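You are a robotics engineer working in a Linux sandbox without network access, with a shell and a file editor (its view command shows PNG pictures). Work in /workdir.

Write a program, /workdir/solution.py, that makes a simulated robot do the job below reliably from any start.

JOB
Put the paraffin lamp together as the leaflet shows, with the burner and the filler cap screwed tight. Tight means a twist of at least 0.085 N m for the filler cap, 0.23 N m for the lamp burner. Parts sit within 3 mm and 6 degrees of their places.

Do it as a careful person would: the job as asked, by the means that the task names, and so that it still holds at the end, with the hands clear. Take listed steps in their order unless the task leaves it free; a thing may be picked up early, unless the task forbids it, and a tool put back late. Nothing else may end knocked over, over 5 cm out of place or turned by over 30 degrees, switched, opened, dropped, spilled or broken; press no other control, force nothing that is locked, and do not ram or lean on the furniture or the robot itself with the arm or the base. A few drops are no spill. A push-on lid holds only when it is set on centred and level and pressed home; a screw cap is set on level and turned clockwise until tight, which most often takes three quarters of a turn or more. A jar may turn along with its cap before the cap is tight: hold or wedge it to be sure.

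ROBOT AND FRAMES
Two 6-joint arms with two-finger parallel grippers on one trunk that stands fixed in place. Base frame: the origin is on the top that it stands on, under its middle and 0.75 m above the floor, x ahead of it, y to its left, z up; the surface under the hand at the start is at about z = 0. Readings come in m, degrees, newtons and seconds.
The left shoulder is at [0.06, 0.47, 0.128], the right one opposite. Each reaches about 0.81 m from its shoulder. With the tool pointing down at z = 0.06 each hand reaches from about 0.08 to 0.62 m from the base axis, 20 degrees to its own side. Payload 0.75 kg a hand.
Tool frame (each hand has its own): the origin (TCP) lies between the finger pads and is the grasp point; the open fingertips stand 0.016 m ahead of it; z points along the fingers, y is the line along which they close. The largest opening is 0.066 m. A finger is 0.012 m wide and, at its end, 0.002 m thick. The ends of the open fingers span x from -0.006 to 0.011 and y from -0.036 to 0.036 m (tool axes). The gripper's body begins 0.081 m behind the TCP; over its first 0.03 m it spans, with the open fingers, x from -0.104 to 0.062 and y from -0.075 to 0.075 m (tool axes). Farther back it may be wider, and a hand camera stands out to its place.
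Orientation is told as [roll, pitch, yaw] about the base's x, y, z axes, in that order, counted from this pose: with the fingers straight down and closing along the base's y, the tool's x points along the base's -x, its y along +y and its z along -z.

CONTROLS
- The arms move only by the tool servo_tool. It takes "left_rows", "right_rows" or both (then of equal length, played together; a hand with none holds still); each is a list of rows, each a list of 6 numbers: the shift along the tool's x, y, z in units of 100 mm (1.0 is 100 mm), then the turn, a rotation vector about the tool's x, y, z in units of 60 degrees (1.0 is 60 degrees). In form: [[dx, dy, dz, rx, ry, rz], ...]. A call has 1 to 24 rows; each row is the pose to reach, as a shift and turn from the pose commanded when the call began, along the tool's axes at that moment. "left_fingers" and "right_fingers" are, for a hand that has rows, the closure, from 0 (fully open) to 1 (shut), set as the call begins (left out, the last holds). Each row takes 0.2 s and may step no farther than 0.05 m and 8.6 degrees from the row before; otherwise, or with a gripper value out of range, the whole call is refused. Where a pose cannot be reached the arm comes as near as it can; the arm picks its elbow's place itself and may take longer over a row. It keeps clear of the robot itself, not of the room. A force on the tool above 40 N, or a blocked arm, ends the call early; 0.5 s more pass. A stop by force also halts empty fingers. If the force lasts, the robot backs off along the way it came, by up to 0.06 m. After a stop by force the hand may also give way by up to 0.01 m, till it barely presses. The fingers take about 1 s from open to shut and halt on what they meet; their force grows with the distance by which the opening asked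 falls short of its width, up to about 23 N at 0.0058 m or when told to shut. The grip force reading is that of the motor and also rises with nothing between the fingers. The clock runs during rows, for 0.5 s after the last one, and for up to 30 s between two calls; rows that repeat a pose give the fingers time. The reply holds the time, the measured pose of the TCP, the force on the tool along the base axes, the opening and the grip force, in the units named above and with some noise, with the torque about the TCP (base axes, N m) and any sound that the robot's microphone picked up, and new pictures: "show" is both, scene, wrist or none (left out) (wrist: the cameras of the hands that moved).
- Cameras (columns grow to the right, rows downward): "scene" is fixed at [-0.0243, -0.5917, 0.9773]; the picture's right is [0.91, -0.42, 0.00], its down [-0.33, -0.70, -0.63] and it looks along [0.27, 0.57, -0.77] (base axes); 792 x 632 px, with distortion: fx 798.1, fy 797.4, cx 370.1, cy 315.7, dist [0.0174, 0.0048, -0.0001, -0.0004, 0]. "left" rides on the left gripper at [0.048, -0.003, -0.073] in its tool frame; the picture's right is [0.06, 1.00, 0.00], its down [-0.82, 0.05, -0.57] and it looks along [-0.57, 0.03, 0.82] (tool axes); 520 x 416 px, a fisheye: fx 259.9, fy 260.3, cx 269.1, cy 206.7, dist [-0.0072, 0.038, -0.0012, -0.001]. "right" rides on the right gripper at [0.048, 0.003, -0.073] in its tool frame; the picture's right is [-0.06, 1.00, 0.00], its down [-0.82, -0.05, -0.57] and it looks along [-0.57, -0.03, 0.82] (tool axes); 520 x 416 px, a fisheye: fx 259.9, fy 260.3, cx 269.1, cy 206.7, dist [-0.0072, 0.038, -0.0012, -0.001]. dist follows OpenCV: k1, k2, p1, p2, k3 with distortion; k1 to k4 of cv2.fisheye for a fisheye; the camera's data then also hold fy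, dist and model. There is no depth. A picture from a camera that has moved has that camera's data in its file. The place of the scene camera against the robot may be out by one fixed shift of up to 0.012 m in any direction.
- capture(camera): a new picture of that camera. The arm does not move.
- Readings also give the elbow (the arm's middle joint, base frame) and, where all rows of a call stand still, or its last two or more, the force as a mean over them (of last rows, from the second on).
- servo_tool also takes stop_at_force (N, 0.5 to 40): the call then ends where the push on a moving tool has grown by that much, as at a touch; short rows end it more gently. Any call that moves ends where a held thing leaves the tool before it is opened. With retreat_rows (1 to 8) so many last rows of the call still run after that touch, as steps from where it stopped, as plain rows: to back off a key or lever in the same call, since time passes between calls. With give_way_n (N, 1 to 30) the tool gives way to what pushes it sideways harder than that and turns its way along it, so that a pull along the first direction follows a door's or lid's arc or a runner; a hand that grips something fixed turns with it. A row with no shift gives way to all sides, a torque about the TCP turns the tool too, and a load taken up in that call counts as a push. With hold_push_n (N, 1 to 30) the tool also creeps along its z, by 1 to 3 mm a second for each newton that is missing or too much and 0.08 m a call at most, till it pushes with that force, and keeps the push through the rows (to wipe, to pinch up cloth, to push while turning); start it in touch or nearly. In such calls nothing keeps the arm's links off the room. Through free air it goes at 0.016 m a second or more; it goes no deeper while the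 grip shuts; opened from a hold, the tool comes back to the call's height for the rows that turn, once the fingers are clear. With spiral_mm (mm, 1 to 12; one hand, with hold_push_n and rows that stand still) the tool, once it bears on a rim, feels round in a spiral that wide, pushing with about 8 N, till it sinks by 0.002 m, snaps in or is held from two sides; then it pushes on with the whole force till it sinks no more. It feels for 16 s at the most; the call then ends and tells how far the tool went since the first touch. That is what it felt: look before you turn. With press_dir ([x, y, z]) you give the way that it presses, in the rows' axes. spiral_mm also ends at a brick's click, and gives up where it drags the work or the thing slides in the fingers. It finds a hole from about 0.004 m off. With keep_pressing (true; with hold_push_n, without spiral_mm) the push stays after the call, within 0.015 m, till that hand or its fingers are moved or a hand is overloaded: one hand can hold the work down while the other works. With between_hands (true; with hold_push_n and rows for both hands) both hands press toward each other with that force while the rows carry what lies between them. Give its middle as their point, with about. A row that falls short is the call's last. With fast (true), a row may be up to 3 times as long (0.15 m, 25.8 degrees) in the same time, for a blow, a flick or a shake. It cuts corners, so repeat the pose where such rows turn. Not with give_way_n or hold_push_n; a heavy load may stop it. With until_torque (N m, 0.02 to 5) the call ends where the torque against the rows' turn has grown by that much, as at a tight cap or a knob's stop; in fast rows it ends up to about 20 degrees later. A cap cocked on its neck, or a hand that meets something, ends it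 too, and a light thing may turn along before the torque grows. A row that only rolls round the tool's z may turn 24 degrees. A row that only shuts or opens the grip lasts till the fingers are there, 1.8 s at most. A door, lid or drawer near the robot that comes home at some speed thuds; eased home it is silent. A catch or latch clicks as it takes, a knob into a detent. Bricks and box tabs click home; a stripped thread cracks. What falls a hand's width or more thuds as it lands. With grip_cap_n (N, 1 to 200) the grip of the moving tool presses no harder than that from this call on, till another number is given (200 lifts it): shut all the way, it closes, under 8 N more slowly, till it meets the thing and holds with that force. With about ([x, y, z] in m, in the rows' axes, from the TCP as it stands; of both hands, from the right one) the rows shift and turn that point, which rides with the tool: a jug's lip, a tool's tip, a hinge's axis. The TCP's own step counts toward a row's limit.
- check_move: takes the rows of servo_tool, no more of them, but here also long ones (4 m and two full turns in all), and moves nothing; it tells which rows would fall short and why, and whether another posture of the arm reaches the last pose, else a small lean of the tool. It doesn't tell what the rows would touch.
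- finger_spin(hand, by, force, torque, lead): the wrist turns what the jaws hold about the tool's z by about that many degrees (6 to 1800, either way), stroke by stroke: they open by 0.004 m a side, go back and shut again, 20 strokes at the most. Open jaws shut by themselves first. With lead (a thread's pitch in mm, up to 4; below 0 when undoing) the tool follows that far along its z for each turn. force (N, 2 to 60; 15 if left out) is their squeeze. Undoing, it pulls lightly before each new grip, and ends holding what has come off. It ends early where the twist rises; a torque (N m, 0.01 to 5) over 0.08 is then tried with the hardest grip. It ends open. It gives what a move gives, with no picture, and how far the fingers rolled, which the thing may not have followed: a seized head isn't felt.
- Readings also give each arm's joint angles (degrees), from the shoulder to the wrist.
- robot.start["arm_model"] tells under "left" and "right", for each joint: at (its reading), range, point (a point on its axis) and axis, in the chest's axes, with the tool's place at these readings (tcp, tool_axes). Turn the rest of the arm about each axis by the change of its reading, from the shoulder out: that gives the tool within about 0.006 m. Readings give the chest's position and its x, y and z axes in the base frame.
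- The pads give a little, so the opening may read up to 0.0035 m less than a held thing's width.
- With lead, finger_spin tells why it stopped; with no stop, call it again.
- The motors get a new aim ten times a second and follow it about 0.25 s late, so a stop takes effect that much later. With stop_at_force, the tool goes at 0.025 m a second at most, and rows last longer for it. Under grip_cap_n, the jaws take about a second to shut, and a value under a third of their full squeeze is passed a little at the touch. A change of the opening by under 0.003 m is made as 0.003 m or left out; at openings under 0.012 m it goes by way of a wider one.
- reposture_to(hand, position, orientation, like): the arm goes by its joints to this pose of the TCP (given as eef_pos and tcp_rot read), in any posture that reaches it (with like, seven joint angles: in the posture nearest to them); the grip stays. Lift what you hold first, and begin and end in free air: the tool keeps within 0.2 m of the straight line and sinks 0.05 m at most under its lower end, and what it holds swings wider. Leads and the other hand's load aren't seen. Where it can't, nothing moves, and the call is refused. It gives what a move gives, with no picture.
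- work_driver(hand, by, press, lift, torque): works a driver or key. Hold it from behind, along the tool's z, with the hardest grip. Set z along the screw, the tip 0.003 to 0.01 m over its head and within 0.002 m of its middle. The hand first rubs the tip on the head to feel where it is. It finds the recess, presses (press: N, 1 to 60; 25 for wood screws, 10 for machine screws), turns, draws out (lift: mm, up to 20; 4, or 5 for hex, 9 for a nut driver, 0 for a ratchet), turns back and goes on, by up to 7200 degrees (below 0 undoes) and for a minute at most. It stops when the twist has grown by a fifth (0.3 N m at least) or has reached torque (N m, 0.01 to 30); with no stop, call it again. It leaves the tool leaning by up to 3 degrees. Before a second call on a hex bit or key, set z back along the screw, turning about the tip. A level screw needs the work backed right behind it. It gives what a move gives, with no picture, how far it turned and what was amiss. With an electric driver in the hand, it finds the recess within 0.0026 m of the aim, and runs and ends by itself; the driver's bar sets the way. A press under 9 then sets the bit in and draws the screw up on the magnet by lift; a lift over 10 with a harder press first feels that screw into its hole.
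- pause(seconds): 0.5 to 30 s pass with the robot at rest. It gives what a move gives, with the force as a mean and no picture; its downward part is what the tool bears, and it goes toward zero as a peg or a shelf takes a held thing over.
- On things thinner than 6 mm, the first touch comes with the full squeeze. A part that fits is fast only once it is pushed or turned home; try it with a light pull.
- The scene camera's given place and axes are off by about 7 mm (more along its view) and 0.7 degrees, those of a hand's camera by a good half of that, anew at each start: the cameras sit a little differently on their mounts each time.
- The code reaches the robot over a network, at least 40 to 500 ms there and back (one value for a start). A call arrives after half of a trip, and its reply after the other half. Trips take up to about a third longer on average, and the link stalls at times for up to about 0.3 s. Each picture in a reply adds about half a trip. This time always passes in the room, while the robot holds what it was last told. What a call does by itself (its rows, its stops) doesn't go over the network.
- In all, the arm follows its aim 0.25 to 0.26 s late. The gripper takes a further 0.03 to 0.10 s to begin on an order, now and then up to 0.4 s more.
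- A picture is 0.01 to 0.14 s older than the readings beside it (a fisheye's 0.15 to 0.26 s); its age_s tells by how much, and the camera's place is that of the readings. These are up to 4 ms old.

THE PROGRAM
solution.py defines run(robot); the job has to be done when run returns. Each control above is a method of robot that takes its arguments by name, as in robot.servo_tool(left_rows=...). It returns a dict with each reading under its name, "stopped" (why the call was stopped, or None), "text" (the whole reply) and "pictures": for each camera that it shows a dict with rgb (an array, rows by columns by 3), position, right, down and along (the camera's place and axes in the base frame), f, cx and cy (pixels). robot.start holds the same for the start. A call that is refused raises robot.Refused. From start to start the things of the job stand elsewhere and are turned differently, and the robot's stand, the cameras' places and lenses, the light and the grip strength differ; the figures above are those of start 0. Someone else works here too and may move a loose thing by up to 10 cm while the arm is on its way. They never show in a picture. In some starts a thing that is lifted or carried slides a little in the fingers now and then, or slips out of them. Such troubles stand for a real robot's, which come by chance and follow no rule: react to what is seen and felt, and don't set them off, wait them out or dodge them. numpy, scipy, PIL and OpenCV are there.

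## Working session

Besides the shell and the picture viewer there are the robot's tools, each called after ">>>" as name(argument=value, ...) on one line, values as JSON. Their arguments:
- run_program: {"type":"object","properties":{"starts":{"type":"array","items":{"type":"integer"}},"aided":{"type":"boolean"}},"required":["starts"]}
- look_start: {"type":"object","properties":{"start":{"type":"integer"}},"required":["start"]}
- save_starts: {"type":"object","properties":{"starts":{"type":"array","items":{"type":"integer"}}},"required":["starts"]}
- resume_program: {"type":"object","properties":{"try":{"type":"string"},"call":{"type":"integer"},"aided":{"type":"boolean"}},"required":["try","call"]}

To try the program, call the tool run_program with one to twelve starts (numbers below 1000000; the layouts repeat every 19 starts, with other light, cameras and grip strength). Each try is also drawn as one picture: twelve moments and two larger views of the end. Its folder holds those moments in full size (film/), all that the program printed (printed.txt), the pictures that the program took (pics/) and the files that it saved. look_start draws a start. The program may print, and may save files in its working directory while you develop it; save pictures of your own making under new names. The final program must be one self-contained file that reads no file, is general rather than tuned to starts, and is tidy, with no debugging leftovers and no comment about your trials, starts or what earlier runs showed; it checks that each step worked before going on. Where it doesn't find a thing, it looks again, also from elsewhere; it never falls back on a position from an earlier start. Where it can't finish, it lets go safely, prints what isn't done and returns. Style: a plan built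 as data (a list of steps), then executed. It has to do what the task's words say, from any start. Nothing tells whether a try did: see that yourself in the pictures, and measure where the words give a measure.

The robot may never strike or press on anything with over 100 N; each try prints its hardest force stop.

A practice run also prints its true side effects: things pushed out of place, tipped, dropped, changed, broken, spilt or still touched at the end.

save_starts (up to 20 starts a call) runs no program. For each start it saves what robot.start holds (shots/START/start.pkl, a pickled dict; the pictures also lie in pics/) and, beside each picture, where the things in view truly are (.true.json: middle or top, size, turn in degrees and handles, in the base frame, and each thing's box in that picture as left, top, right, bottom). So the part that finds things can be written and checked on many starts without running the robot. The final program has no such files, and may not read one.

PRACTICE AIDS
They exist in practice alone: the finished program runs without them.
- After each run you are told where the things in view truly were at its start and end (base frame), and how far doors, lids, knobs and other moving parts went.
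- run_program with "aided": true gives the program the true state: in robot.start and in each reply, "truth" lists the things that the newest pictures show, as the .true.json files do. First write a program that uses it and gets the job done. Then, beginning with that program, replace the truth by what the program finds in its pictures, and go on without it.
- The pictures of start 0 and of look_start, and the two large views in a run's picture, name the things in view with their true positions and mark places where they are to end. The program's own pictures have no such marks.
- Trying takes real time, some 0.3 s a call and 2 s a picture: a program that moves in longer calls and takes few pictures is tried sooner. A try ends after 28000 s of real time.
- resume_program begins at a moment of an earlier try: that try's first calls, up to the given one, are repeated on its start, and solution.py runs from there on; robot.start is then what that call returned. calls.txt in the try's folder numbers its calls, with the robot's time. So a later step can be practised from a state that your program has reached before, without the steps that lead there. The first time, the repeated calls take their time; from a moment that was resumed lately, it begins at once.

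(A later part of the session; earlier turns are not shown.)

```bash
cd /workdir && ls && cat mk.sh && wc -l src/*
```

```text
dev
mk.sh
old
pics
runs
shots
show_truth.py
solution.py
src
start0
tmp
#!/bin/sh
# ./mk.sh [dbg]  builds solution.py from src/ (with dev/dbg.py appended if asked)
cd /workdir; cat src/*.py > solution.py; for x in "$@"; do cat dev/$x.py >> solution.py; done; python3 -c "import solution"
  118 src/10_geom.py
  109 src/20_kin.py
  161 src/30_shapes.py
   32 src/35_robot_shapes.py
   27 src/37_part_shapes.py
  237 src/40_view.py
  101 src/45_belief.py
  258 src/50_find.py
   53 src/55_parts.py
  131 src/60_arm.py
  207 src/70_room.py
  169 src/80_planner.py
  306 src/90_skills.py
 1909 total
```

```bash
cd /workdir && cat src/90_skills*
```

```text
# ---------------------------------------------------------------- the plan

# Heights are in mm. `seat` is where the part's foot ends on the font, `stops` are the heights above the seat at
# which it is lined up on the way down, and `rest` is how far above the seat it stays until it is screwed.
PutOn = namedtuple("PutOn", "part seat stops rest")
# `tips` is the fingertips' height above the part's foot, `press` keeps the font from turning (N), and `twist` is
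# the least at which the part is tight (N m).
Screw = namedtuple("Screw", "part seat tips press twist")

PLAN = [
    PutOn("filler cap", (52, 0, 109), (26, 15), 5),
    Screw("filler cap", (52, 0, 109), 2.5, 5, 0.085),
    PutOn("wick", (0, 0, 108), (72, 61, 50, 14), 0),
    PutOn("burner", (0, 0, 108), (72, 48, 37, 13), 4),
    Screw("burner", (0, 0, 108), 35.5, 12, 0.23),
    PutOn("flame spreader", (0, 0, 145), (35, 24, 13), 0),
    PutOn("shade ring", (0, 0, 142), (54, 20, 9), 0),
    PutOn("chimney", (0, 0, 142), (54, 20, 9), 0),
    PutOn("shade", (0, 0, 161), (130, 62, 14), 0),
]


class Gauge:
    """Follows the twist while a part is screwed on; the wrist's own friction is what it reads most of the time."""

    def __init__(self, need):
        self.need, self.readings, self.turned, self.firm = need, [], 0.0, 0.0
        self.stride, self.tight = 20 * DEG, False

    def note(self, turn, reading):
        self.readings.append(reading)
        twist = (np.array(self.readings[-2:]) - min(np.median(self.readings), 0.08)) / self.need
        self.turned += turn
        self.firm = self.firm + turn if twist.mean() > 1.2 else self.firm / 2
        self.tight = len(twist) > 1 and twist.min() > 1.3 and twist.mean() > 1.6 or self.firm > 50 * DEG
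        self.stride = (20 if twist[-1] < 0.7 else 6 if twist[-1] < 1.5 else 2) * DEG


class Fitter:
    """Carries out the steps of the plan."""

    PATIENCE = 6

    def __init__(self, robot):
        self.room = Room(robot)
        self.belief, self.lamp = self.room.belief, self.room.lamp
        self.grip = self.origin = None

    def seat(self, step, height=0.0):
        return self.lamp.pose * Pose((step.seat + EZ * height) * MM)

    def misfit(self, step, part, height):
        """How far the part is beside and above a height over its seat (mm), and how much it leans (degrees)."""
        pose = self.seat(step, height).inv() * part.pose
        return norm(pose.p[:2]) / MM, pose.p[2] / MM, angle(pose.z, EZ) / DEG

    def see(self, views, body, shift, turn):
        """Follow a body that may have moved a little (mm, degrees) in these pictures."""
        if body is self.lamp:
            self.belief.loosen(body, spread([shift, shift, 0.1], [0.1, 0.1, turn]))
        else:
            self.belief.loosen(body, spread(shift, turn, body.state.R @ body.middle))
        support = self.room.fit(views, body)
        if support is not None and support < 0.3:
            self.belief.loosen(body, spread([5, 5, 1] if body is self.lamp else 4, [1, 1, 5] if body is self.lamp else 6))
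            support = self.room.fit(views, body)
        if not support or support < 0.3:
            raise Trouble(f"the {body.name} isn't where it should be")

    def pick(self, part, carry, lift):
        room, arm, grip = self.room, carry.arm, carry.grip
        planned = part.pose
        hold = planned.inv() * carry.taking
        room.go(arm, arm.solve(backed(carry.taking, LOOK_BACK)), grip.width + PLAY)
        for back in (25 * MM, 0):
            view = room.view(arm)
            room.fit([view], room.board)
            room.check(view)
            self.see([view], part, 1, 0.5)
            if norm(part.pose.p - planned.p) > 15 * MM:
                raise Trouble(f"the {part.name} has moved")
            goal = backed(aligned(planned, part.pose) * hold, back)
            arm.glide(goal)
        arm.settle(goal, MM)
        arm.shut(part.squeeze)
        if not -5 * MM < arm.opening - grip.width < 3 * MM:
            raise Trouble(f"the fingers missed the {part.name}")
        seen, self.origin = arm.pose.inv() * part.pose, part.pose
        part.state, part.parent, arm.held, self.grip = aligned(seen, grip.tool.inv()), arm, part, grip
        self.belief.reset(part, spread(1.5, 2, PADS - part.state.p))
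        arm.glide(arm.pose.shifted(EZ * lift), learn=False)
        self.see([room.view(arm)], part, 0.5, 1)

    def steer(self, arm, pose, settle=True):
        """Bring the held part onto this pose."""
        goal = aligned(arm.held.pose, pose) * arm.held.state.inv()
        arm.glide(goal, 0.3 if norm(goal.p - arm.pose.p) > 25 * MM else 0.12, learn=False)
        if settle:
            arm.settle(goal)

    def release(self, arm, onto=None):
        part = arm.held
        arm.relax()
        arm.open(self.grip.width + PLAY)
        part.state, part.parent, arm.held = (onto.pose.inv() if onto else Pose()) * part.pose, onto, None
        self.belief.reset(part, spread(1.2, 1.5, part.state.R @ part.middle))
        arm.glide(backed(arm.pose, 15 * MM), 0.15, learn=False)
        arm.glide(backed(arm.pose, 45 * MM), 0.5)

    def leave(self, carry):
        """Set the held part down on the table."""
        room, arm, part = self.room, carry.arm, carry.arm.held
        room.go(arm, arm.solve(carry.leaving.shifted(EZ * LIFT)))
        for height in (8 * MM, -1.5 * MM):
            view = room.view(arm)
            room.fit([view], room.board)
            self.see([view], part, 0.5, 1)
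            self.steer(arm, carry.site.pose.shifted(EZ * height), height > 0)
        self.release(arm)
        self.see([room.view(arm)], part, 2, 2)
        self.belief.reset(part, resting(part, room.board, 3))

    def watch(self, arm, postures, target):
        """Have the other hand look on from the side, or else the scene camera; returns the eyes to use."""
        room, other = self.room, self.room.other(arm)
        q = vantage(room, other, arm, postures + [arm.q], target)
        if q is None:
            room.visit(other, PARK)
            return [arm, None]
        room.go(other, q, WIDEST)
        return [arm, other]

    def look(self, eyes, part, shift=0.5):
        views = [self.room.view(eye) for eye in eyes]
        self.see(views, self.lamp, shift, shift)
        self.see(views, part, shift, 1.5 * shift)

    def lower(self, step, arm, eyes, aside):
        """Lead the held part down onto its seat; tells whether it went in."""
        part = arm.held
        for height in step.stops:
            self.steer(arm, self.seat(step, height).shifted(aside), False)
            for _ in range(3):
                self.look(eyes, part)
                beside, above, lean = self.misfit(step, part, height)
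                if above > 3.5 and height < step.stops[0]:
                    return False
                self.steer(arm, self.seat(step, height).shifted(aside))
                if beside < 2 and lean < 2.5:
                    break
        self.steer(arm, self.seat(step, step.rest - 2.5).shifted(aside), False)
        self.look(eyes, part)
        return self.sits(step, part, step.rest)

    def sits(self, step, part, height):
        beside, above, lean = self.misfit(step, part, height)
        return beside < 2.8 and above < 3 and lean < max(4.5, 0.11 / part.solids[0].size)

    def put_on(self, step):
        room, part = self.room, self.room.parts[step.part]
        for _ in range(4):
            for arm in room.arms:
                room.visit(arm, PARK)
            if not (part.state and self.lamp.state):
                raise Trouble(f"the {part.name} or the font is not in sight")
            view = room.view()
            room.fit([view], room.board)
            room.check(view)
            planner = Planner(room, part)
            lift = max(LIFT, self.seat(step, step.stops[0]).p[2] - part.pose.p[2] if part.pose.p[2] > 0.08 else 0)
            seat = planner.site(self.seat(step, step.rest), (step.stops[0] - step.rest) * MM)
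            carry = planner.first_carry(planner.site(part.pose, lift), seat)
            self.pick(part, carry, lift)
            if carry.site is seat:
                return self.insert(step, part, carry)
            self.leave(carry)
        raise Trouble(f"the {part.name} doesn't come to hand")

    def insert(self, step, part, carry):
        room, arm = self.room, carry.arm
        ways = carry.site.ways(carry.leaving)
        hover = aligned(ways[1] * part.state, self.seat(step, step.stops[0] + 5)) * part.state.inv()
        room.go(arm, arm.solve(hover if arm.solve(hover) is not None else ways[1]))
        eyes = self.watch(arm, [arm.solve(ways[i], 8 * DEG) for i in (1, 0, 2)], self.seat(step, step.stops[1]).p)
        self.look(eyes, part, 1.5)
        for aside in ([0, 0, 0], [0, 0, 0], [0.8, 0, 0], [-0.4, 0.7, 0], [-0.4, -0.7, 0]):
            if self.lower(step, arm, eyes, np.array(aside) * MM):
                break
            arm.glide(arm.pose.shifted(EZ * (self.seat(step, step.stops[0]).p - part.pose.p)), learn=False)
        else:
            raise Trouble(f"the {part.name} doesn't go in")
        self.release(arm, self.lamp)
        self.look(eyes, part)
        if not self.sits(step, part, step.rest):
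            raise Trouble(f"the {part.name} doesn't sit right")
        if not step.rest:
            self.join(part)

    def join(self, part):
        """From now on the part belongs to the lamp."""
        pose = part.state
        self.lamp.solids = self.lamp.solids + [solid.moved(aligned(pose, Pose(pose.p))) for solid in part.solids]
        del self.room.parts[part.name]

    def stroke(self, step, part, width):
        """The arm that can turn the part farthest in one go, and the tool's poses on the seat, 5 degrees apart."""
        best = None, []
        for arm in self.room.arms:
            space, holds, last = self.room.space(arm, but=[part], beside=[]), [], None
            for heading in np.arange(720, 0, -5) * DEG:
                hold = Pose(EZ * (step.tips + 15.5) * MM, rz(heading) @ DOWN)
                q = arm.solve(self.seat(step, 5) * hold)
                if q is None or space.clearance(q, width)[0] < 6 * MM or holds and travel(q, last) > 0.03:
                    holds = []
                else:
                    holds, last = holds + [hold], q
                    best = (arm, holds) if len(best[1]) < len(holds) < 52 else best
        if len(best[1]) < 9:
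            raise Trouble(f"no hand can turn the {part.name}")
        return best

    def screw(self, step):
        room, part = self.room, self.room.parts[step.part]
        width = part.pinches[0, 2]
        arm, holds = self.stroke(step, part, width + 10 * MM)
        postures = [arm.solve(self.seat(step, 5) * hold) for hold in holds]
        eyes = self.watch(arm, [postures[0], postures[len(holds) // 2], *postures[::-4]], self.seat(step, 15).p)
        room.go(arm, arm.solve(self.seat(step, 45) * holds[0]), width + 10 * MM)
        gauge = Gauge(step.twist)
        while not gauge.tight:
            self.look(eyes, part)
            if gauge.turned > 1700 * DEG:
                raise Trouble(f"the {part.name} doesn't get tight")
            goal = self.seat(step, np.clip(self.misfit(step, part, 0)[1], 0, 7)) * holds[0]
            arm.glide(goal)
            arm.settle(goal, 0.7 * MM)
            arm.shut(part.squeeze)
            if abs(arm.opening - width) > 4 * MM:
                raise Trouble(f"the fingers missed the {part.name}")
            arm.press(step.press)
            begun, end = gauge.turned, gauge.turned + 5 * DEG * (len(holds) - 1)
            while end - gauge.turned > 2 * DEG and not gauge.tight:
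                turn = min(end - gauge.turned, gauge.stride)
                gauge.note(turn, arm.roll(turn))
            arm.relax()
            arm.open(width + 10 * MM)
            self.belief.loosen(part, spread([0.1, 0.1, 1], 0))
            if not gauge.tight:
                arm.roll(begun - gauge.turned)
        arm.glide(backed(arm.pose, 45 * MM), learn=False)
        self.look(eyes, part)
        if not self.sits(step, part, 0):
            raise Trouble(f"the {part.name} is stuck before its seat")
        self.join(part)

    def let_go(self):
        """Set down what is held, and draw the hands back."""
        room = self.room
        for arm in room.arms:
            arm.sync()
            if arm.held and arm.opening > max(self.grip.width - 9.5 * MM, 0.5 * MM):
                try:
                    room.visit(room.other(arm), PARK)
                    self.leave(Planner(room, arm.held).rest_for(arm, self.grip, self.origin))
                except Trouble as trouble:
                    print(trouble)
            if arm.held:
                arm.held.state, arm.held.parent, arm.held = None, None, None
            if room.clutter and room.space(arm).clearance(arm.q, arm.opening)[0] < 10 * MM:
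                arm.open(min(max(arm.opening, self.grip.width if self.grip else 0) + PLAY, WIDEST))
                arm.glide(backed(arm.pose, 50 * MM), learn=False)

    def run(self):
        """Do the steps in their order, looking afresh after any trouble; returns those left undone."""
        room, todo, troubles, lost = self.room, list(PLAN), 0, True
        for arm in room.arms:
            arm.sync()
        while todo and troubles < self.PATIENCE:
            step = todo[0]
            try:
                if lost:
                    self.let_go()
                    room.locate()
                    lost = False
                (self.screw if isinstance(step, Screw) else self.put_on)(step)
                todo, troubles = todo[1:], 0
            except (Trouble, room.robot.Refused) as trouble:
                print(f"{step.part}: {trouble}")
                troubles, lost = troubles + 1, True
        try:
            self.let_go()
            for arm in room.arms:
                room.visit(arm, PARK)
        except (Trouble, room.robot.Refused) as trouble:
            print(trouble)
        return todo


def run(robot):
    todo = Fitter(robot).run()
    for step in todo:
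        print(f"Not done: {'screw tight' if isinstance(step, Screw) else 'put on'} the {step.part}")
    if not todo:
        print("The lamp is put together.")
```

```bash
cd /workdir && cat src/60_arm*
```

```text
# ---------------------------------------------------------------- moving an arm

class Trouble(Exception):
    """A step did not go as planned."""


class Arm(Kinematics):
    """An arm with its readings; its moves make up for the sag and friction of the joints."""

    STIFFNESS = np.array([2.5, 4, 5.5, 1.2, 2, 0.25]) / DEG

    def __init__(self, robot, side, listener):
        self.robot, self.side, self.listener = robot, side, listener
        model = robot.start["arm_model"][side]
        signs = np.array([-1, 1, 1, -1, 1, -1.0]) if model["axis"][0][2] < 0 else np.ones(6)
        super().__init__(np.array(model["point"][1]) + np.round(robot.start["chest position"], 3), signs)
        self.take(robot.start)
        self.camera = Body("camera", [], self.reading.inv() * camera_pose(robot.start["pictures"][side]), self)
        self.mirror = np.array([1, np.sign(self.shoulder[1]), 1])
        self.aim, self.way, self.learned = self.q, np.zeros(6), np.zeros((2, 6))
        self.held = None

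    def take(self, reply):
        self.reply, self.opening = reply, reply[self.side + "_opening"]
        self.reading = Pose(reply[self.side + "_eef_pos"],
                            Rotation.from_euler("xyz", reply[self.side + "_tcp_rot"], degrees=True).as_matrix() @ DOWN)
        coarse = np.delete(reply[self.side + "_joint angles"], 2) * DEG
        fine = self.solve_read(self.reading)
        self.q = fine if fine is not None and np.abs(fine - coarse).max() < 0.4 * DEG else coarse

    def sync(self):
        """Command the pose that the arm has, so that the command is known."""
        here = self.q
        self.listener(self.robot.reposture_to(
            hand=self.side, position=list(self.reply[self.side + "_eef_pos"]),
            orientation=list(self.reply[self.side + "_tcp_rot"]), like=list(self.reply[self.side + "_joint angles"])))
        self.aim, self.way = here, np.zeros(6)

    def send(self, aims, width=None, **options):
        """Command these joint angles, one row each."""
        if width is not None:
            options[self.side + "_fingers"] = float(np.clip(1 - width / WIDEST, 0, 1))
        for part in np.array_split(aims, (len(aims) + 23) // 24):
            start = self.read(self.aim).inv()
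            steps = [start * self.read(aim) for aim in part]
            rows = [np.r_[step.p * 10, log(step.R) / DEG / 60].tolist() for step in steps]
            reply = self.robot.servo_tool(**{self.side + "_rows": rows}, **options)
            self.listener(reply)
            self.aim = part[-1]
            if reply["stopped"] or "out of reach" in reply["text"]:
                self.sync()
                raise Trouble(f"the {self.side} arm stopped: {reply['stopped'] or 'out of reach'}")

    def lead(self, q, way):
        """How far the command must lie beyond q for joints that move this way."""
        load = self.gravity(q)
        sag = np.array([0, 0.15 + 0.13 * load[1], 0.4, 0, 0.6 * load[4], 0]) * DEG
        drag = np.array([0.16, 0.25 + 0.1 * abs(load[1]), 0.45, 0.12, 0.22, 0.17]) * DEG
        return way * drag - sag + self.learned[0] + way * self.learned[1]

    def follow(self, path, pace=1.0, learn=True, **options):
        """Go through these joint readings; pace 1 is about 0.13 m/s."""
        stations = [self.q]
        for q in path:
            span = np.abs(q - stations[-1])
            size = max(span @ [0.6, 0.6, 0.45, 0.15, 0.2, 0] / (32 * MM), norm(span) / (5 * DEG))
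            stations += list(np.linspace(stations[-1], q, int(size / pace) + 2)[1:])
        if pace > 0.3:
            stations[-1:] = [stations[-1] + (stations[-2] - stations[-1]) * left for left in (0.4, 0.1, 0)]
        aims, last = [], self.q
        for q in stations[1:]:
            moves = np.abs(q - last) > 0.03 * DEG
            self.way, last = np.where(moves, np.sign(q - last), self.way), np.where(moves, q, last)
            aims.append(q + self.lead(q, self.way))
        self.send(aims + aims[-1:], **options)
        if learn:
            miss = np.clip(path[-1] - self.q, -0.5 * DEG, 0.5 * DEG)
            self.learned += [0.35 * miss, 0.3 * miss * self.way]

    def glide(self, goal, pace=0.3, **options):
        """Move the tool along a straight line."""
        start = self.pose
        way = start.to(goal)
        parts = np.linspace(0, 1, int(max(norm(way[:3]) / (15 * MM), norm(way[3:]) / (4 * DEG))) + 2)[1:]
        path = [self.solve(start.nudged(way * part), slack=3 * DEG) for part in parts]
        if any(q is None for q in path) or np.abs(np.diff([self.q] + path, axis=0)).max() > 30 * DEG:
            raise Trouble(f"the {self.side} arm can't go straight on")
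        self.follow(path, pace, **options)

    def settle(self, goal, within=0.5 * MM):
        for _ in range(4):
            miss = self.pose.to(goal)
            if norm(miss[:3]) < within and norm(miss[3:]) < 0.5 * DEG:
                return
            self.glide(goal)

    def solids(self, q=None):
        chain = self.true_chain(self.q if q is None else q)
        return finger_solids(chain[0], self.opening) + link_solids(*chain)

    def fingers(self):
        lines = [(FINGER_LINES + EY * self.opening / 2) * [1, side, 1] for side in (-1, 1)]
        return Body("fingers", [Lines(np.vstack(lines))], Pose(), self)

    def open(self, width):
        self.send([self.aim] * 3, width)

    def shut(self, force):
        self.send([self.aim] * 7, 0, grip_cap_n=force)

    def press(self, force):
        """Bear straight down from where the tool rests."""
        tool, at, axes = self.chain(self.q)
        torque = np.cross(axes, tool.p - at) @ (-force * EZ)
        self.way = np.r_[np.clip(torque[:5] / 0.5, -1, 1), self.way[5]]
        aim = np.r_[(self.q + self.lead(self.q, self.way) + torque / self.STIFFNESS)[:5], self.aim[5]]
        self.send([*np.linspace(self.aim, aim, 5)[1:], aim])

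    def relax(self):
        """Stop pushing, and stay."""
        self.way = np.zeros(6)
        self.send(np.linspace(self.aim, self.q + self.lead(self.q, self.way), 4)[1:])

    def roll(self, turn):
        """Turn the tool about its z; returns the twist (N m) that then holds against a clockwise turn."""
        end = self.aim + np.eye(6)[5] * self.signs[5] * turn
        self.way[5] = np.sign(end[5] - self.aim[5])
        self.send([*np.linspace(self.aim, end, int(abs(turn) / ((8 if turn > 0 else 20) * DEG)) + 2)[1:], end])
        return self.reply[self.side + "_moment"][2]
```

```bash
cd /workdir && cat src/70_room* src/80_planner*
```

```text
# ---------------------------------------------------------------- keeping clear

@cache
def body_points():
    return np.vstack([solid.surface(16 * MM) for solid in PALM]), LINKS[0].surface(25 * MM)


def travel(a, b):
    """About how far the hand moves between two postures."""
    return np.abs(b - a) @ [0.45, 0.45, 0.4, 0.15, 0.2, 0.08]


class Space:
    """What one arm must keep clear of."""

    def __init__(self, arm, solids, clutter, floor=0.0):
        self.arm, self.solids, self.clutter, self.floor = arm, solids, clutter, floor
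        self.middles = np.array([pose(solid.middle) for solid, pose in solids])
        self.reaches = np.square([solid.size + 45 * MM for solid, _ in solids])

    def clearance(self, q, opening, load=np.zeros((0, 3))):
        """The room left between the arm with its load (points on the tool) and the solids, and the clutter."""
        chain, (palm, forearm), near = self.arm.true_chain(q), body_points(), np.vstack([fingers_at(opening), load])
        lower, upper = link_solids(*chain)[len(PALM):][:2]
        X = np.vstack([chain[0](near), chain[0](palm), lower[1](forearm)])
        spare = np.repeat([0, 8 * MM, 12 * MM], [len(near), len(palm), len(forearm)])
        close = np.square(X).sum(1) - 2 * self.middles @ X.T < (self.reaches - np.square(self.middles).sum(1))[:, None]
        room = min((X[:, 2] - spare).min() - self.floor, gaps(X[:-len(forearm):3], [upper]).min(), 33 * MM)
        for (solid, pose), some in zip(self.solids, close):
            if some.any():
                room = min(room, (solid.distance(pose.local(X[some])) - spare[some]).min())
        low = X[X[:, 2] < 0.12]
        return np.array([room, self.clutter.distance(low).min() if self.clutter and len(low) else 1])

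    def route(self, goal, opening, load):
        """Joint readings that lead to the goal with room to spare, from two trees that grow toward each other."""
        ends, random = np.array([self.arm.q, goal]), np.random.default_rng(0)
        tight = np.array([self.clearance(q, opening, load) for q in ends]) - 1.5 * MM

        def advance(a, b):
            for q in np.linspace(a, b, int(travel(a, b) / 0.02) + 2)[1:]:
                need = np.minimum((tight + 0.08 * travel(ends, q)[:, None]).min(0), [25 * MM, 10 * MM])
                if np.any(self.clearance(q, opening, load) < need):
                    return a
                a = q
            return b

        def shortened(path):
            for _ in range(50 * (len(path) > 2)):
                i, j = np.sort(random.choice(len(path) - 1, 2, replace=False))
                a, b = (path[k] + random.choice([k > i, random.uniform()]) * (path[k + 1] - path[k]) for k in (i, j))
                if advance(a, b) is b:
                    path = [*path[:i + 1], a, b, *path[j + 1:]]
            return [b for a, b in pairwise(path) if travel(a, b) > 1e-6]

        if advance(ends[0], goal) is goal:
            return [goal]
        trees = [[end] for end in ends[:, None]]
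        for count in range(2500):
            grown, other = trees[count % 2], trees[1 - count % 2]
            around = grown[random.integers(len(grown))][-1]
            aim = np.clip(random.normal(around, random.uniform(5, 45) * DEG), LOW, HIGH)
            for tree in (grown, other):
                path = tree[travel(np.array([path[-1] for path in tree]), aim).argmin()]
                aim = advance(path[-1], aim)
                if travel(path[-1], aim) == 0:
                    break
                tree.append(np.vstack([path, aim]))
            if travel(grown[-1][-1], other[-1][-1]) == 0:
                return shortened([*trees[0][-1], *trees[1][-1][-2::-1]])
        raise Trouble(f"no free way for the {self.arm.side} arm")


# ---------------------------------------------------------------- the room

Station = namedtuple("Station", "place heading lean")
PARK = Station((0.26, 0.5, 0.31), 0, 0)
SURVEYS = [[PARK, Station((0.13, 0.21, 0.28), 0, -13), Station((0.3, 0.21, 0.29), 0, -4),
            Station((0.42, 0.2, 0.3), 0, 6)],
           [Station((0.33, 0.36, 0.3), -100, 5), Station((0.17, 0.12, 0.31), -35, 10),
            Station((0.4, 0.25, 0.3), -40, 15), Station((0.22, 0.2, 0.28), 70, 0)]]


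class Room:
    """The robot, and what it believes about the things around it."""

    def __init__(self, robot):
        self.robot, self.belief, self.clutter = robot, Belief(), None
        self.arms = [Arm(robot, side, self.hear) for side in ("left", "right")]
        self.scene = Body("camera", [], camera_pose(robot.start["pictures"]["scene"]))
        self.belief.reset(self.scene, spread(7, 0.7))
        for arm in self.arms:
            self.belief.reset(arm, np.diag(arm.SPREAD ** 2))
            self.belief.reset(arm.camera, spread(3, 0.35))
        self.board, self.leaflet, self.lamp = Body("board", BOARD), Part("leaflet", LEAFLET, (0,)), Part("font", FONT, (0,))
        self.holder = Body("holder", HOLDER, Pose(), self.board)
        self.parts = make_parts()
        self.first_view = self.view(picture=robot.start["pictures"]["scene"])

    def hear(self, reply):
        for arm in self.arms:
            before = arm.q
            arm.take(reply)
            self.belief.fade(arm, np.exp(-norm(arm.q - before) / (40 * DEG)))

    def other(self, arm):
        return self.arms[arm is self.arms[0]]

    def things(self, *but):
        bodies = [self.board, self.holder, self.leaflet, self.lamp, *self.parts.values()] if self.board.state else []
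        return [body for body in bodies if body.state and (body.parent or body).state is not None and body not in but]

    def space(self, arm, but=(), beside=None):
        """What is in this arm's way, with the other arm in each of some postures (or as it stands)."""
        other = self.other(arm)
        solids = placed(self.things(arm.held, *but)) + [(solid, Pose()) for solid in POST]
        solids += arm.solids()[-2:] + other.solids()[-2:]
        for q in [other.q] if beside is None else beside:
            solids += other.solids(q)[:-2]
        return Space(arm, solids, self.clutter, 0.0 if self.clutter else 0.2)

    def go(self, arm, goal, width=None):
        """Move an arm to these joint readings, around whatever is in its way."""
        if goal is None:
            raise Trouble(f"out of the {arm.side} arm's reach")
        if np.abs(goal - arm.q).max() > 2 * DEG:
            load = arm.held.state(arm.held.points[::3]) if arm.held else np.zeros((0, 3))
            arm.follow(self.space(arm).route(goal, max(arm.opening, width or 0), load), width=width)
        elif width:
            arm.open(width)

    def visit(self, arm, station):
        axes = tool_axes(station.heading * arm.mirror[1] * DEG, station.lean * DEG)
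        q = arm.solve(Pose(station.place * arm.mirror, axes))
        if q is not None and station is not PARK and self.space(arm).clearance(q, WIDEST)[0] < 20 * MM:
            raise Trouble("no room to look from there")
        self.go(arm, q, None if arm.held or arm.opening > WIDEST - 3 * MM else WIDEST)

    def view(self, arm=None, picture=None):
        """A new picture from an arm's camera, or else the scene's."""
        name = arm.side if arm else "scene"
        view = View(picture or self.robot.capture(camera=name)["pictures"][name], arm.camera if arm else self.scene)
        if arm and arm.opening > WIDEST - 3 * MM and not self.clutter:
            self.belief.fit([view], arm.fingers())
        solids = [(solid, Pose()) for solid in POST]
        for each in self.arms:
            solids += each.solids()[:len(FINGERS)] + each.solids()[len(FINGERS) + len(PALM) * (each is arm):]
        view.screen(solids)
        return view

    def fit(self, views, body, least=0.3):
        return self.belief.fit(views, body, self.things(), least)

    def survey(self, stations):
        """Pictures from the scene camera and from both hands, each camera placed by the board's edges."""
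        views = [self.view()]
        if not self.board.state:
            self.board.state = find_board(views + [self.first_view])
            self.belief.reset(self.board, spread([20, 20, 0.2], [0.02, 0.02, 2]))
            views.append(self.first_view)
        self.fit(views, self.board)
        for arm in self.arms:
            for station in stations:
                try:
                    self.visit(arm, station)
                except Trouble:
                    continue
                views.append(self.view(arm))
                self.fit(views[-1:], self.board)
                views[-1].freeze()
            self.visit(arm, PARK)
        for view in views:
            view.freeze()
            belief = Belief()
            belief.reset(view.camera, spread(3, 0.2))
            belief.fit([view], self.board, self.things())
        return views

    def locate(self):
        """Find the font, the leaflet and all loose parts, from further places if one is missing."""
        for arm in sorted(self.arms, key=lambda arm: -arm.pose.p[2]):
            self.visit(arm, PARK)
        views, loose = [], [self.lamp, *(part for part in self.parts.values() if not part.parent)]
        for stations in SURVEYS:
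            views += self.survey(stations)
            evidence = Evidence(views, self.board, [self.holder])
            for group in ([self.leaflet], loose[:1], loose[1:]):
                evidence.assign(group)
            if all(body.state for body in loose):
                break
        self.clutter = evidence.clutter()
        for body in loose:
            if body.state:
                self.belief.reset(body, resting(body, self.board, 3))

    def check(self, view):
        """Make sure that no thing has left the place where this picture should show it."""
        maps = tint_maps(view, self.board)
        for body in self.things(self.board, self.holder, self.leaflet) if maps else ():
            match = colours(view, maps, body, self.things())
            if not body.parent and len(match) > 15 and match.mean() < -0.6:
                trial, belief = body.at(body.pose), Belief()
                belief.reset(trial, resting(trial, self.board, 4))
                if (belief.fit([view], trial, self.things(body), 0) or 1) < 0.35:
                    raise Trouble(f"the {body.name} has moved")


# ---------------------------------------------------------------- choosing how to carry a part

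Carry = namedtuple("Carry", "arm grip taking leaving site")
NO_WAY = np.inf, None
LOOK_BACK, LIFT = 90 * MM, 40 * MM


def strain(q):
    """How awkward a posture is; infinite beyond the joints' limits."""
    room = np.minimum(q - LOW, HIGH - q)
    if room.min() < 0:
        return np.inf
    return np.square(np.maximum(1 - room / (15 * DEG), 0)).sum() + 0.15 * abs(q[3]) + 0.05 * abs(q[5])


def cheapest(options, refine):
    """The cheapest (cost, result) that `refine` makes of some options, each led by a bound on its cost."""
    best = NO_WAY
    for option in sorted(options, key=lambda option: option[0]):
        if option[0] >= best[0]:
            break
        best = min(best, refine(*option), key=lambda result: result[0])
    return best


class Site:
    """A pose at which a part is taken or left, after or before a straight lift."""

    def __init__(self, spaces, part, pose, lift):
        self.spaces, self.pose, self.lift = spaces, pose, lift
        self.spokes = [(solid, part.pose) for solid in part.solids if not isinstance(solid, Lathe)]
        self.turns = [Pose(R=rz(np.arctan2(pose.R[2, 1], pose.R[2, 0]) + turn * DEG)) for turn in range(0, 360, 15)]
        self.options, self.hold = cache(self.options), cache(self.hold)

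    def ways(self, tool):
        return [tool, tool.shifted(EZ * self.lift), backed(tool, LOOK_BACK), backed(tool, 45 * MM), backed(tool, 15 * MM)]

    def options(self, arm, grip):
        """The tool's poses with this grip that the arm seems to reach, each with a bound on its cost."""
        options = []
        for turn in self.turns:
            tool = self.pose * turn * grip.tool
            cost, worst = 0.5 * (angle(tool.z, -EZ) / (45 * DEG)) ** 2, 0
            for pose in self.ways(tool)[:3]:
                q = arm.solve_read(pose.shifted(-arm.state[6:9])) if tool.z[2] < 0.1 and worst < np.inf else None
                worst = np.inf if q is None else max(worst, strain(q - arm.state[:6]))
            if worst < np.inf:
                options.append((cost + worst, tool))
        return options

    def bound(self, arm, grip):
        return min((cost for cost, _ in self.options(arm, grip)), default=np.inf)

    def hold(self, arm, grip):
        """The cheapest of those poses that is clear of everything."""
        opening = grip.width + PLAY

        def refine(cost, tool):
            if gaps(tool(fingers_at(opening)), self.spokes).min() < 4 * MM:
                return NO_WAY
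            rooms = []
            for pose in self.ways(tool):
                q = arm.solve(pose)
                if q is None:
                    return NO_WAY
                rooms.append(self.spaces[arm].clearance(q, opening))
                if rooms[-1][0] < (4 if rooms[1:] else 2) * MM:
                    return NO_WAY
            room, clutter = np.min(rooms[1:], 0)
            return cost + 2 * max(1 - room / (14 * MM), 0) + 60 * max(5 * MM - clutter, 0), tool

        return cheapest(self.options(arm, grip), refine)


class Planner:
    """Finds the hand and the grip that bring a part to its seat, if need be by way of rests on the table."""

    DETOUR = 2.5

    def __init__(self, room, part):
        self.room, self.part = room, part
        self.spaces = {arm: room.space(arm, but=[part], beside=[]) for arm in room.arms}
        self.carry = cache(self.carry)

    def site(self, pose, lift=LIFT):
        return Site(self.spaces, self.part, pose, lift)

    def carry(self, start, end):
        def refine(_, arm, grip):
            cost, taking = start.hold(arm, grip)
            more, leaving = end.hold(arm, grip) if taking else NO_WAY
            return cost + more + grip.cost, Carry(arm, grip, taking, leaving, end)

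        options = [(start.bound(arm, grip), arm, grip) for arm, grip in product(self.room.arms, self.part.grips)]
        return cheapest([(cost + end.bound(arm, grip) + grip.cost, arm, grip)
                         for cost, arm, grip in options if cost < np.inf], refine)

    def spots(self, radius):
        """Roomy places on level ground, well apart from each other."""
        room, X = self.room, grid((0.12, -0.3, 0.03), 0.02, (20, 36, 1)).reshape(-1, 3)
        solids = placed(room.things(room.board, self.part)) + [(solid, Pose()) for solid in POST]
        solids += [pair for arm in room.arms for pair in arm.solids()[-2:]]
        free = np.min([gaps(X + EZ * up, solids) for up in (0, 0.05)] + [room.clutter.distance(X)], 0) - radius
        inside = np.min(np.array([0.15, 0.37]) - np.abs(room.board.pose.local(X)[:, :2]), 1)
        merit = np.where((np.abs(inside) > radius + 10 * MM) & (free > 15 * MM),
                         np.minimum(free, 0.06) - 0.1 * norm(X[:, :2] - [0.28, 0.05]), -1)
        spots = []
        while merit.max() > -1 and len(spots) < 6:
            spots.append(X[merit.argmax()])
            merit[norm(X - spots[-1]) < 0.11] = -1
        return spots

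    def rests(self, tilts):
        part, sites = self.part, []
        for tilt in tilts:
            spots = self.spots(norm(((part.points - part.middle) @ ry(tilt * DEG).T)[:, :2]).max())
            turns = [rz(heading * DEG) @ ry(tilt * DEG) for heading in range(0, 360, 45 if tilt % 180 else 360)]
            sites += [self.site(set_down(part, R, spot, self.room.board)) for spot in spots for R in turns]
        return sites

    def first_carry(self, start, seat):
        best, upright, lying = self.carry(start, seat), self.rests([0]), self.rests([t for t in self.part.tilts if t % 180][:1])
        for detours in ([(rest,) for rest in upright], [(rest,) for rest in lying], product(lying, upright)):
            for rests in detours:
                cost = self.DETOUR * sum(2 - rest.pose.z[2] for rest in rests)
                if best[0] < cost + 2.5:
                    break
                for a, b in pairwise([start, *rests, seat]):
                    cost += self.carry(a, b)[0] if cost < best[0] else np.inf
                if cost < best[0]:
                    best = cost, self.carry(start, rests[0])[1]
        if best[0] == np.inf:
            raise Trouble(f"no hand can bring the {self.part.name} to its place")
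        return best[1]

    def rest_for(self, arm, grip, origin):
        """Where a part that is already held can be left: upright, or as it was found."""
        for site in self.rests([0]) + [self.site(origin)] + self.rests(self.part.tilts[1:]):
            if site.hold(arm, grip)[1]:
                return Carry(arm, grip, None, site.hold(arm, grip)[1], site)
        raise Trouble(f"no place to leave the {self.part.name}")


def vantage(room, arm, worker, postures, target):
    """Joint readings from which an arm sees the target from the side while the worker takes these postures."""
    space, mount = room.space(arm, beside=postures), arm.camera.state
    blinds = [pair for q in postures[:2] for pair in worker.solids(q)]
    across = unit((target - (worker.tool(postures[1]) * worker.camera.state).p) * [1, 1, 0])
    probes = target + 15 * MM * np.vstack([np.eye(3), -np.eye(3)])

    def refine(cost, tool):
        q, eye = arm.solve(tool), tool(mount.p)
        if q is None or np.any(space.clearance(q, WIDEST) < [22 * MM, 10 * MM]):
            return NO_WAY
        rays = unit(probes - eye)
        hidden = [solid.hit(pose.local(eye), rays @ pose.R) < norm(probes - eye) for solid, pose in blinds]
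        return cost + 3 * np.any(hidden, 0).mean(), q

    options = []
    for heading, lean, distance in product(np.arange(0, 360, 12) * DEG, (12, 27, 42), (0.2, 0.23, 0.27, 0.32)):
        R = tool_axes(heading, lean * DEG)
        tool = Pose(target - R @ (mount.p + mount.z * distance), R)
        q = arm.solve_read(tool)
        if q is not None:
            cost = strain(q) / 2 + travel(arm.q, q) / 4 + 12 * distance - lean / 60
            options.append((cost + 1.5 * (rz(heading)[:, 0] @ across) ** 2, tool))
    return cheapest(options, refine)[1]
```

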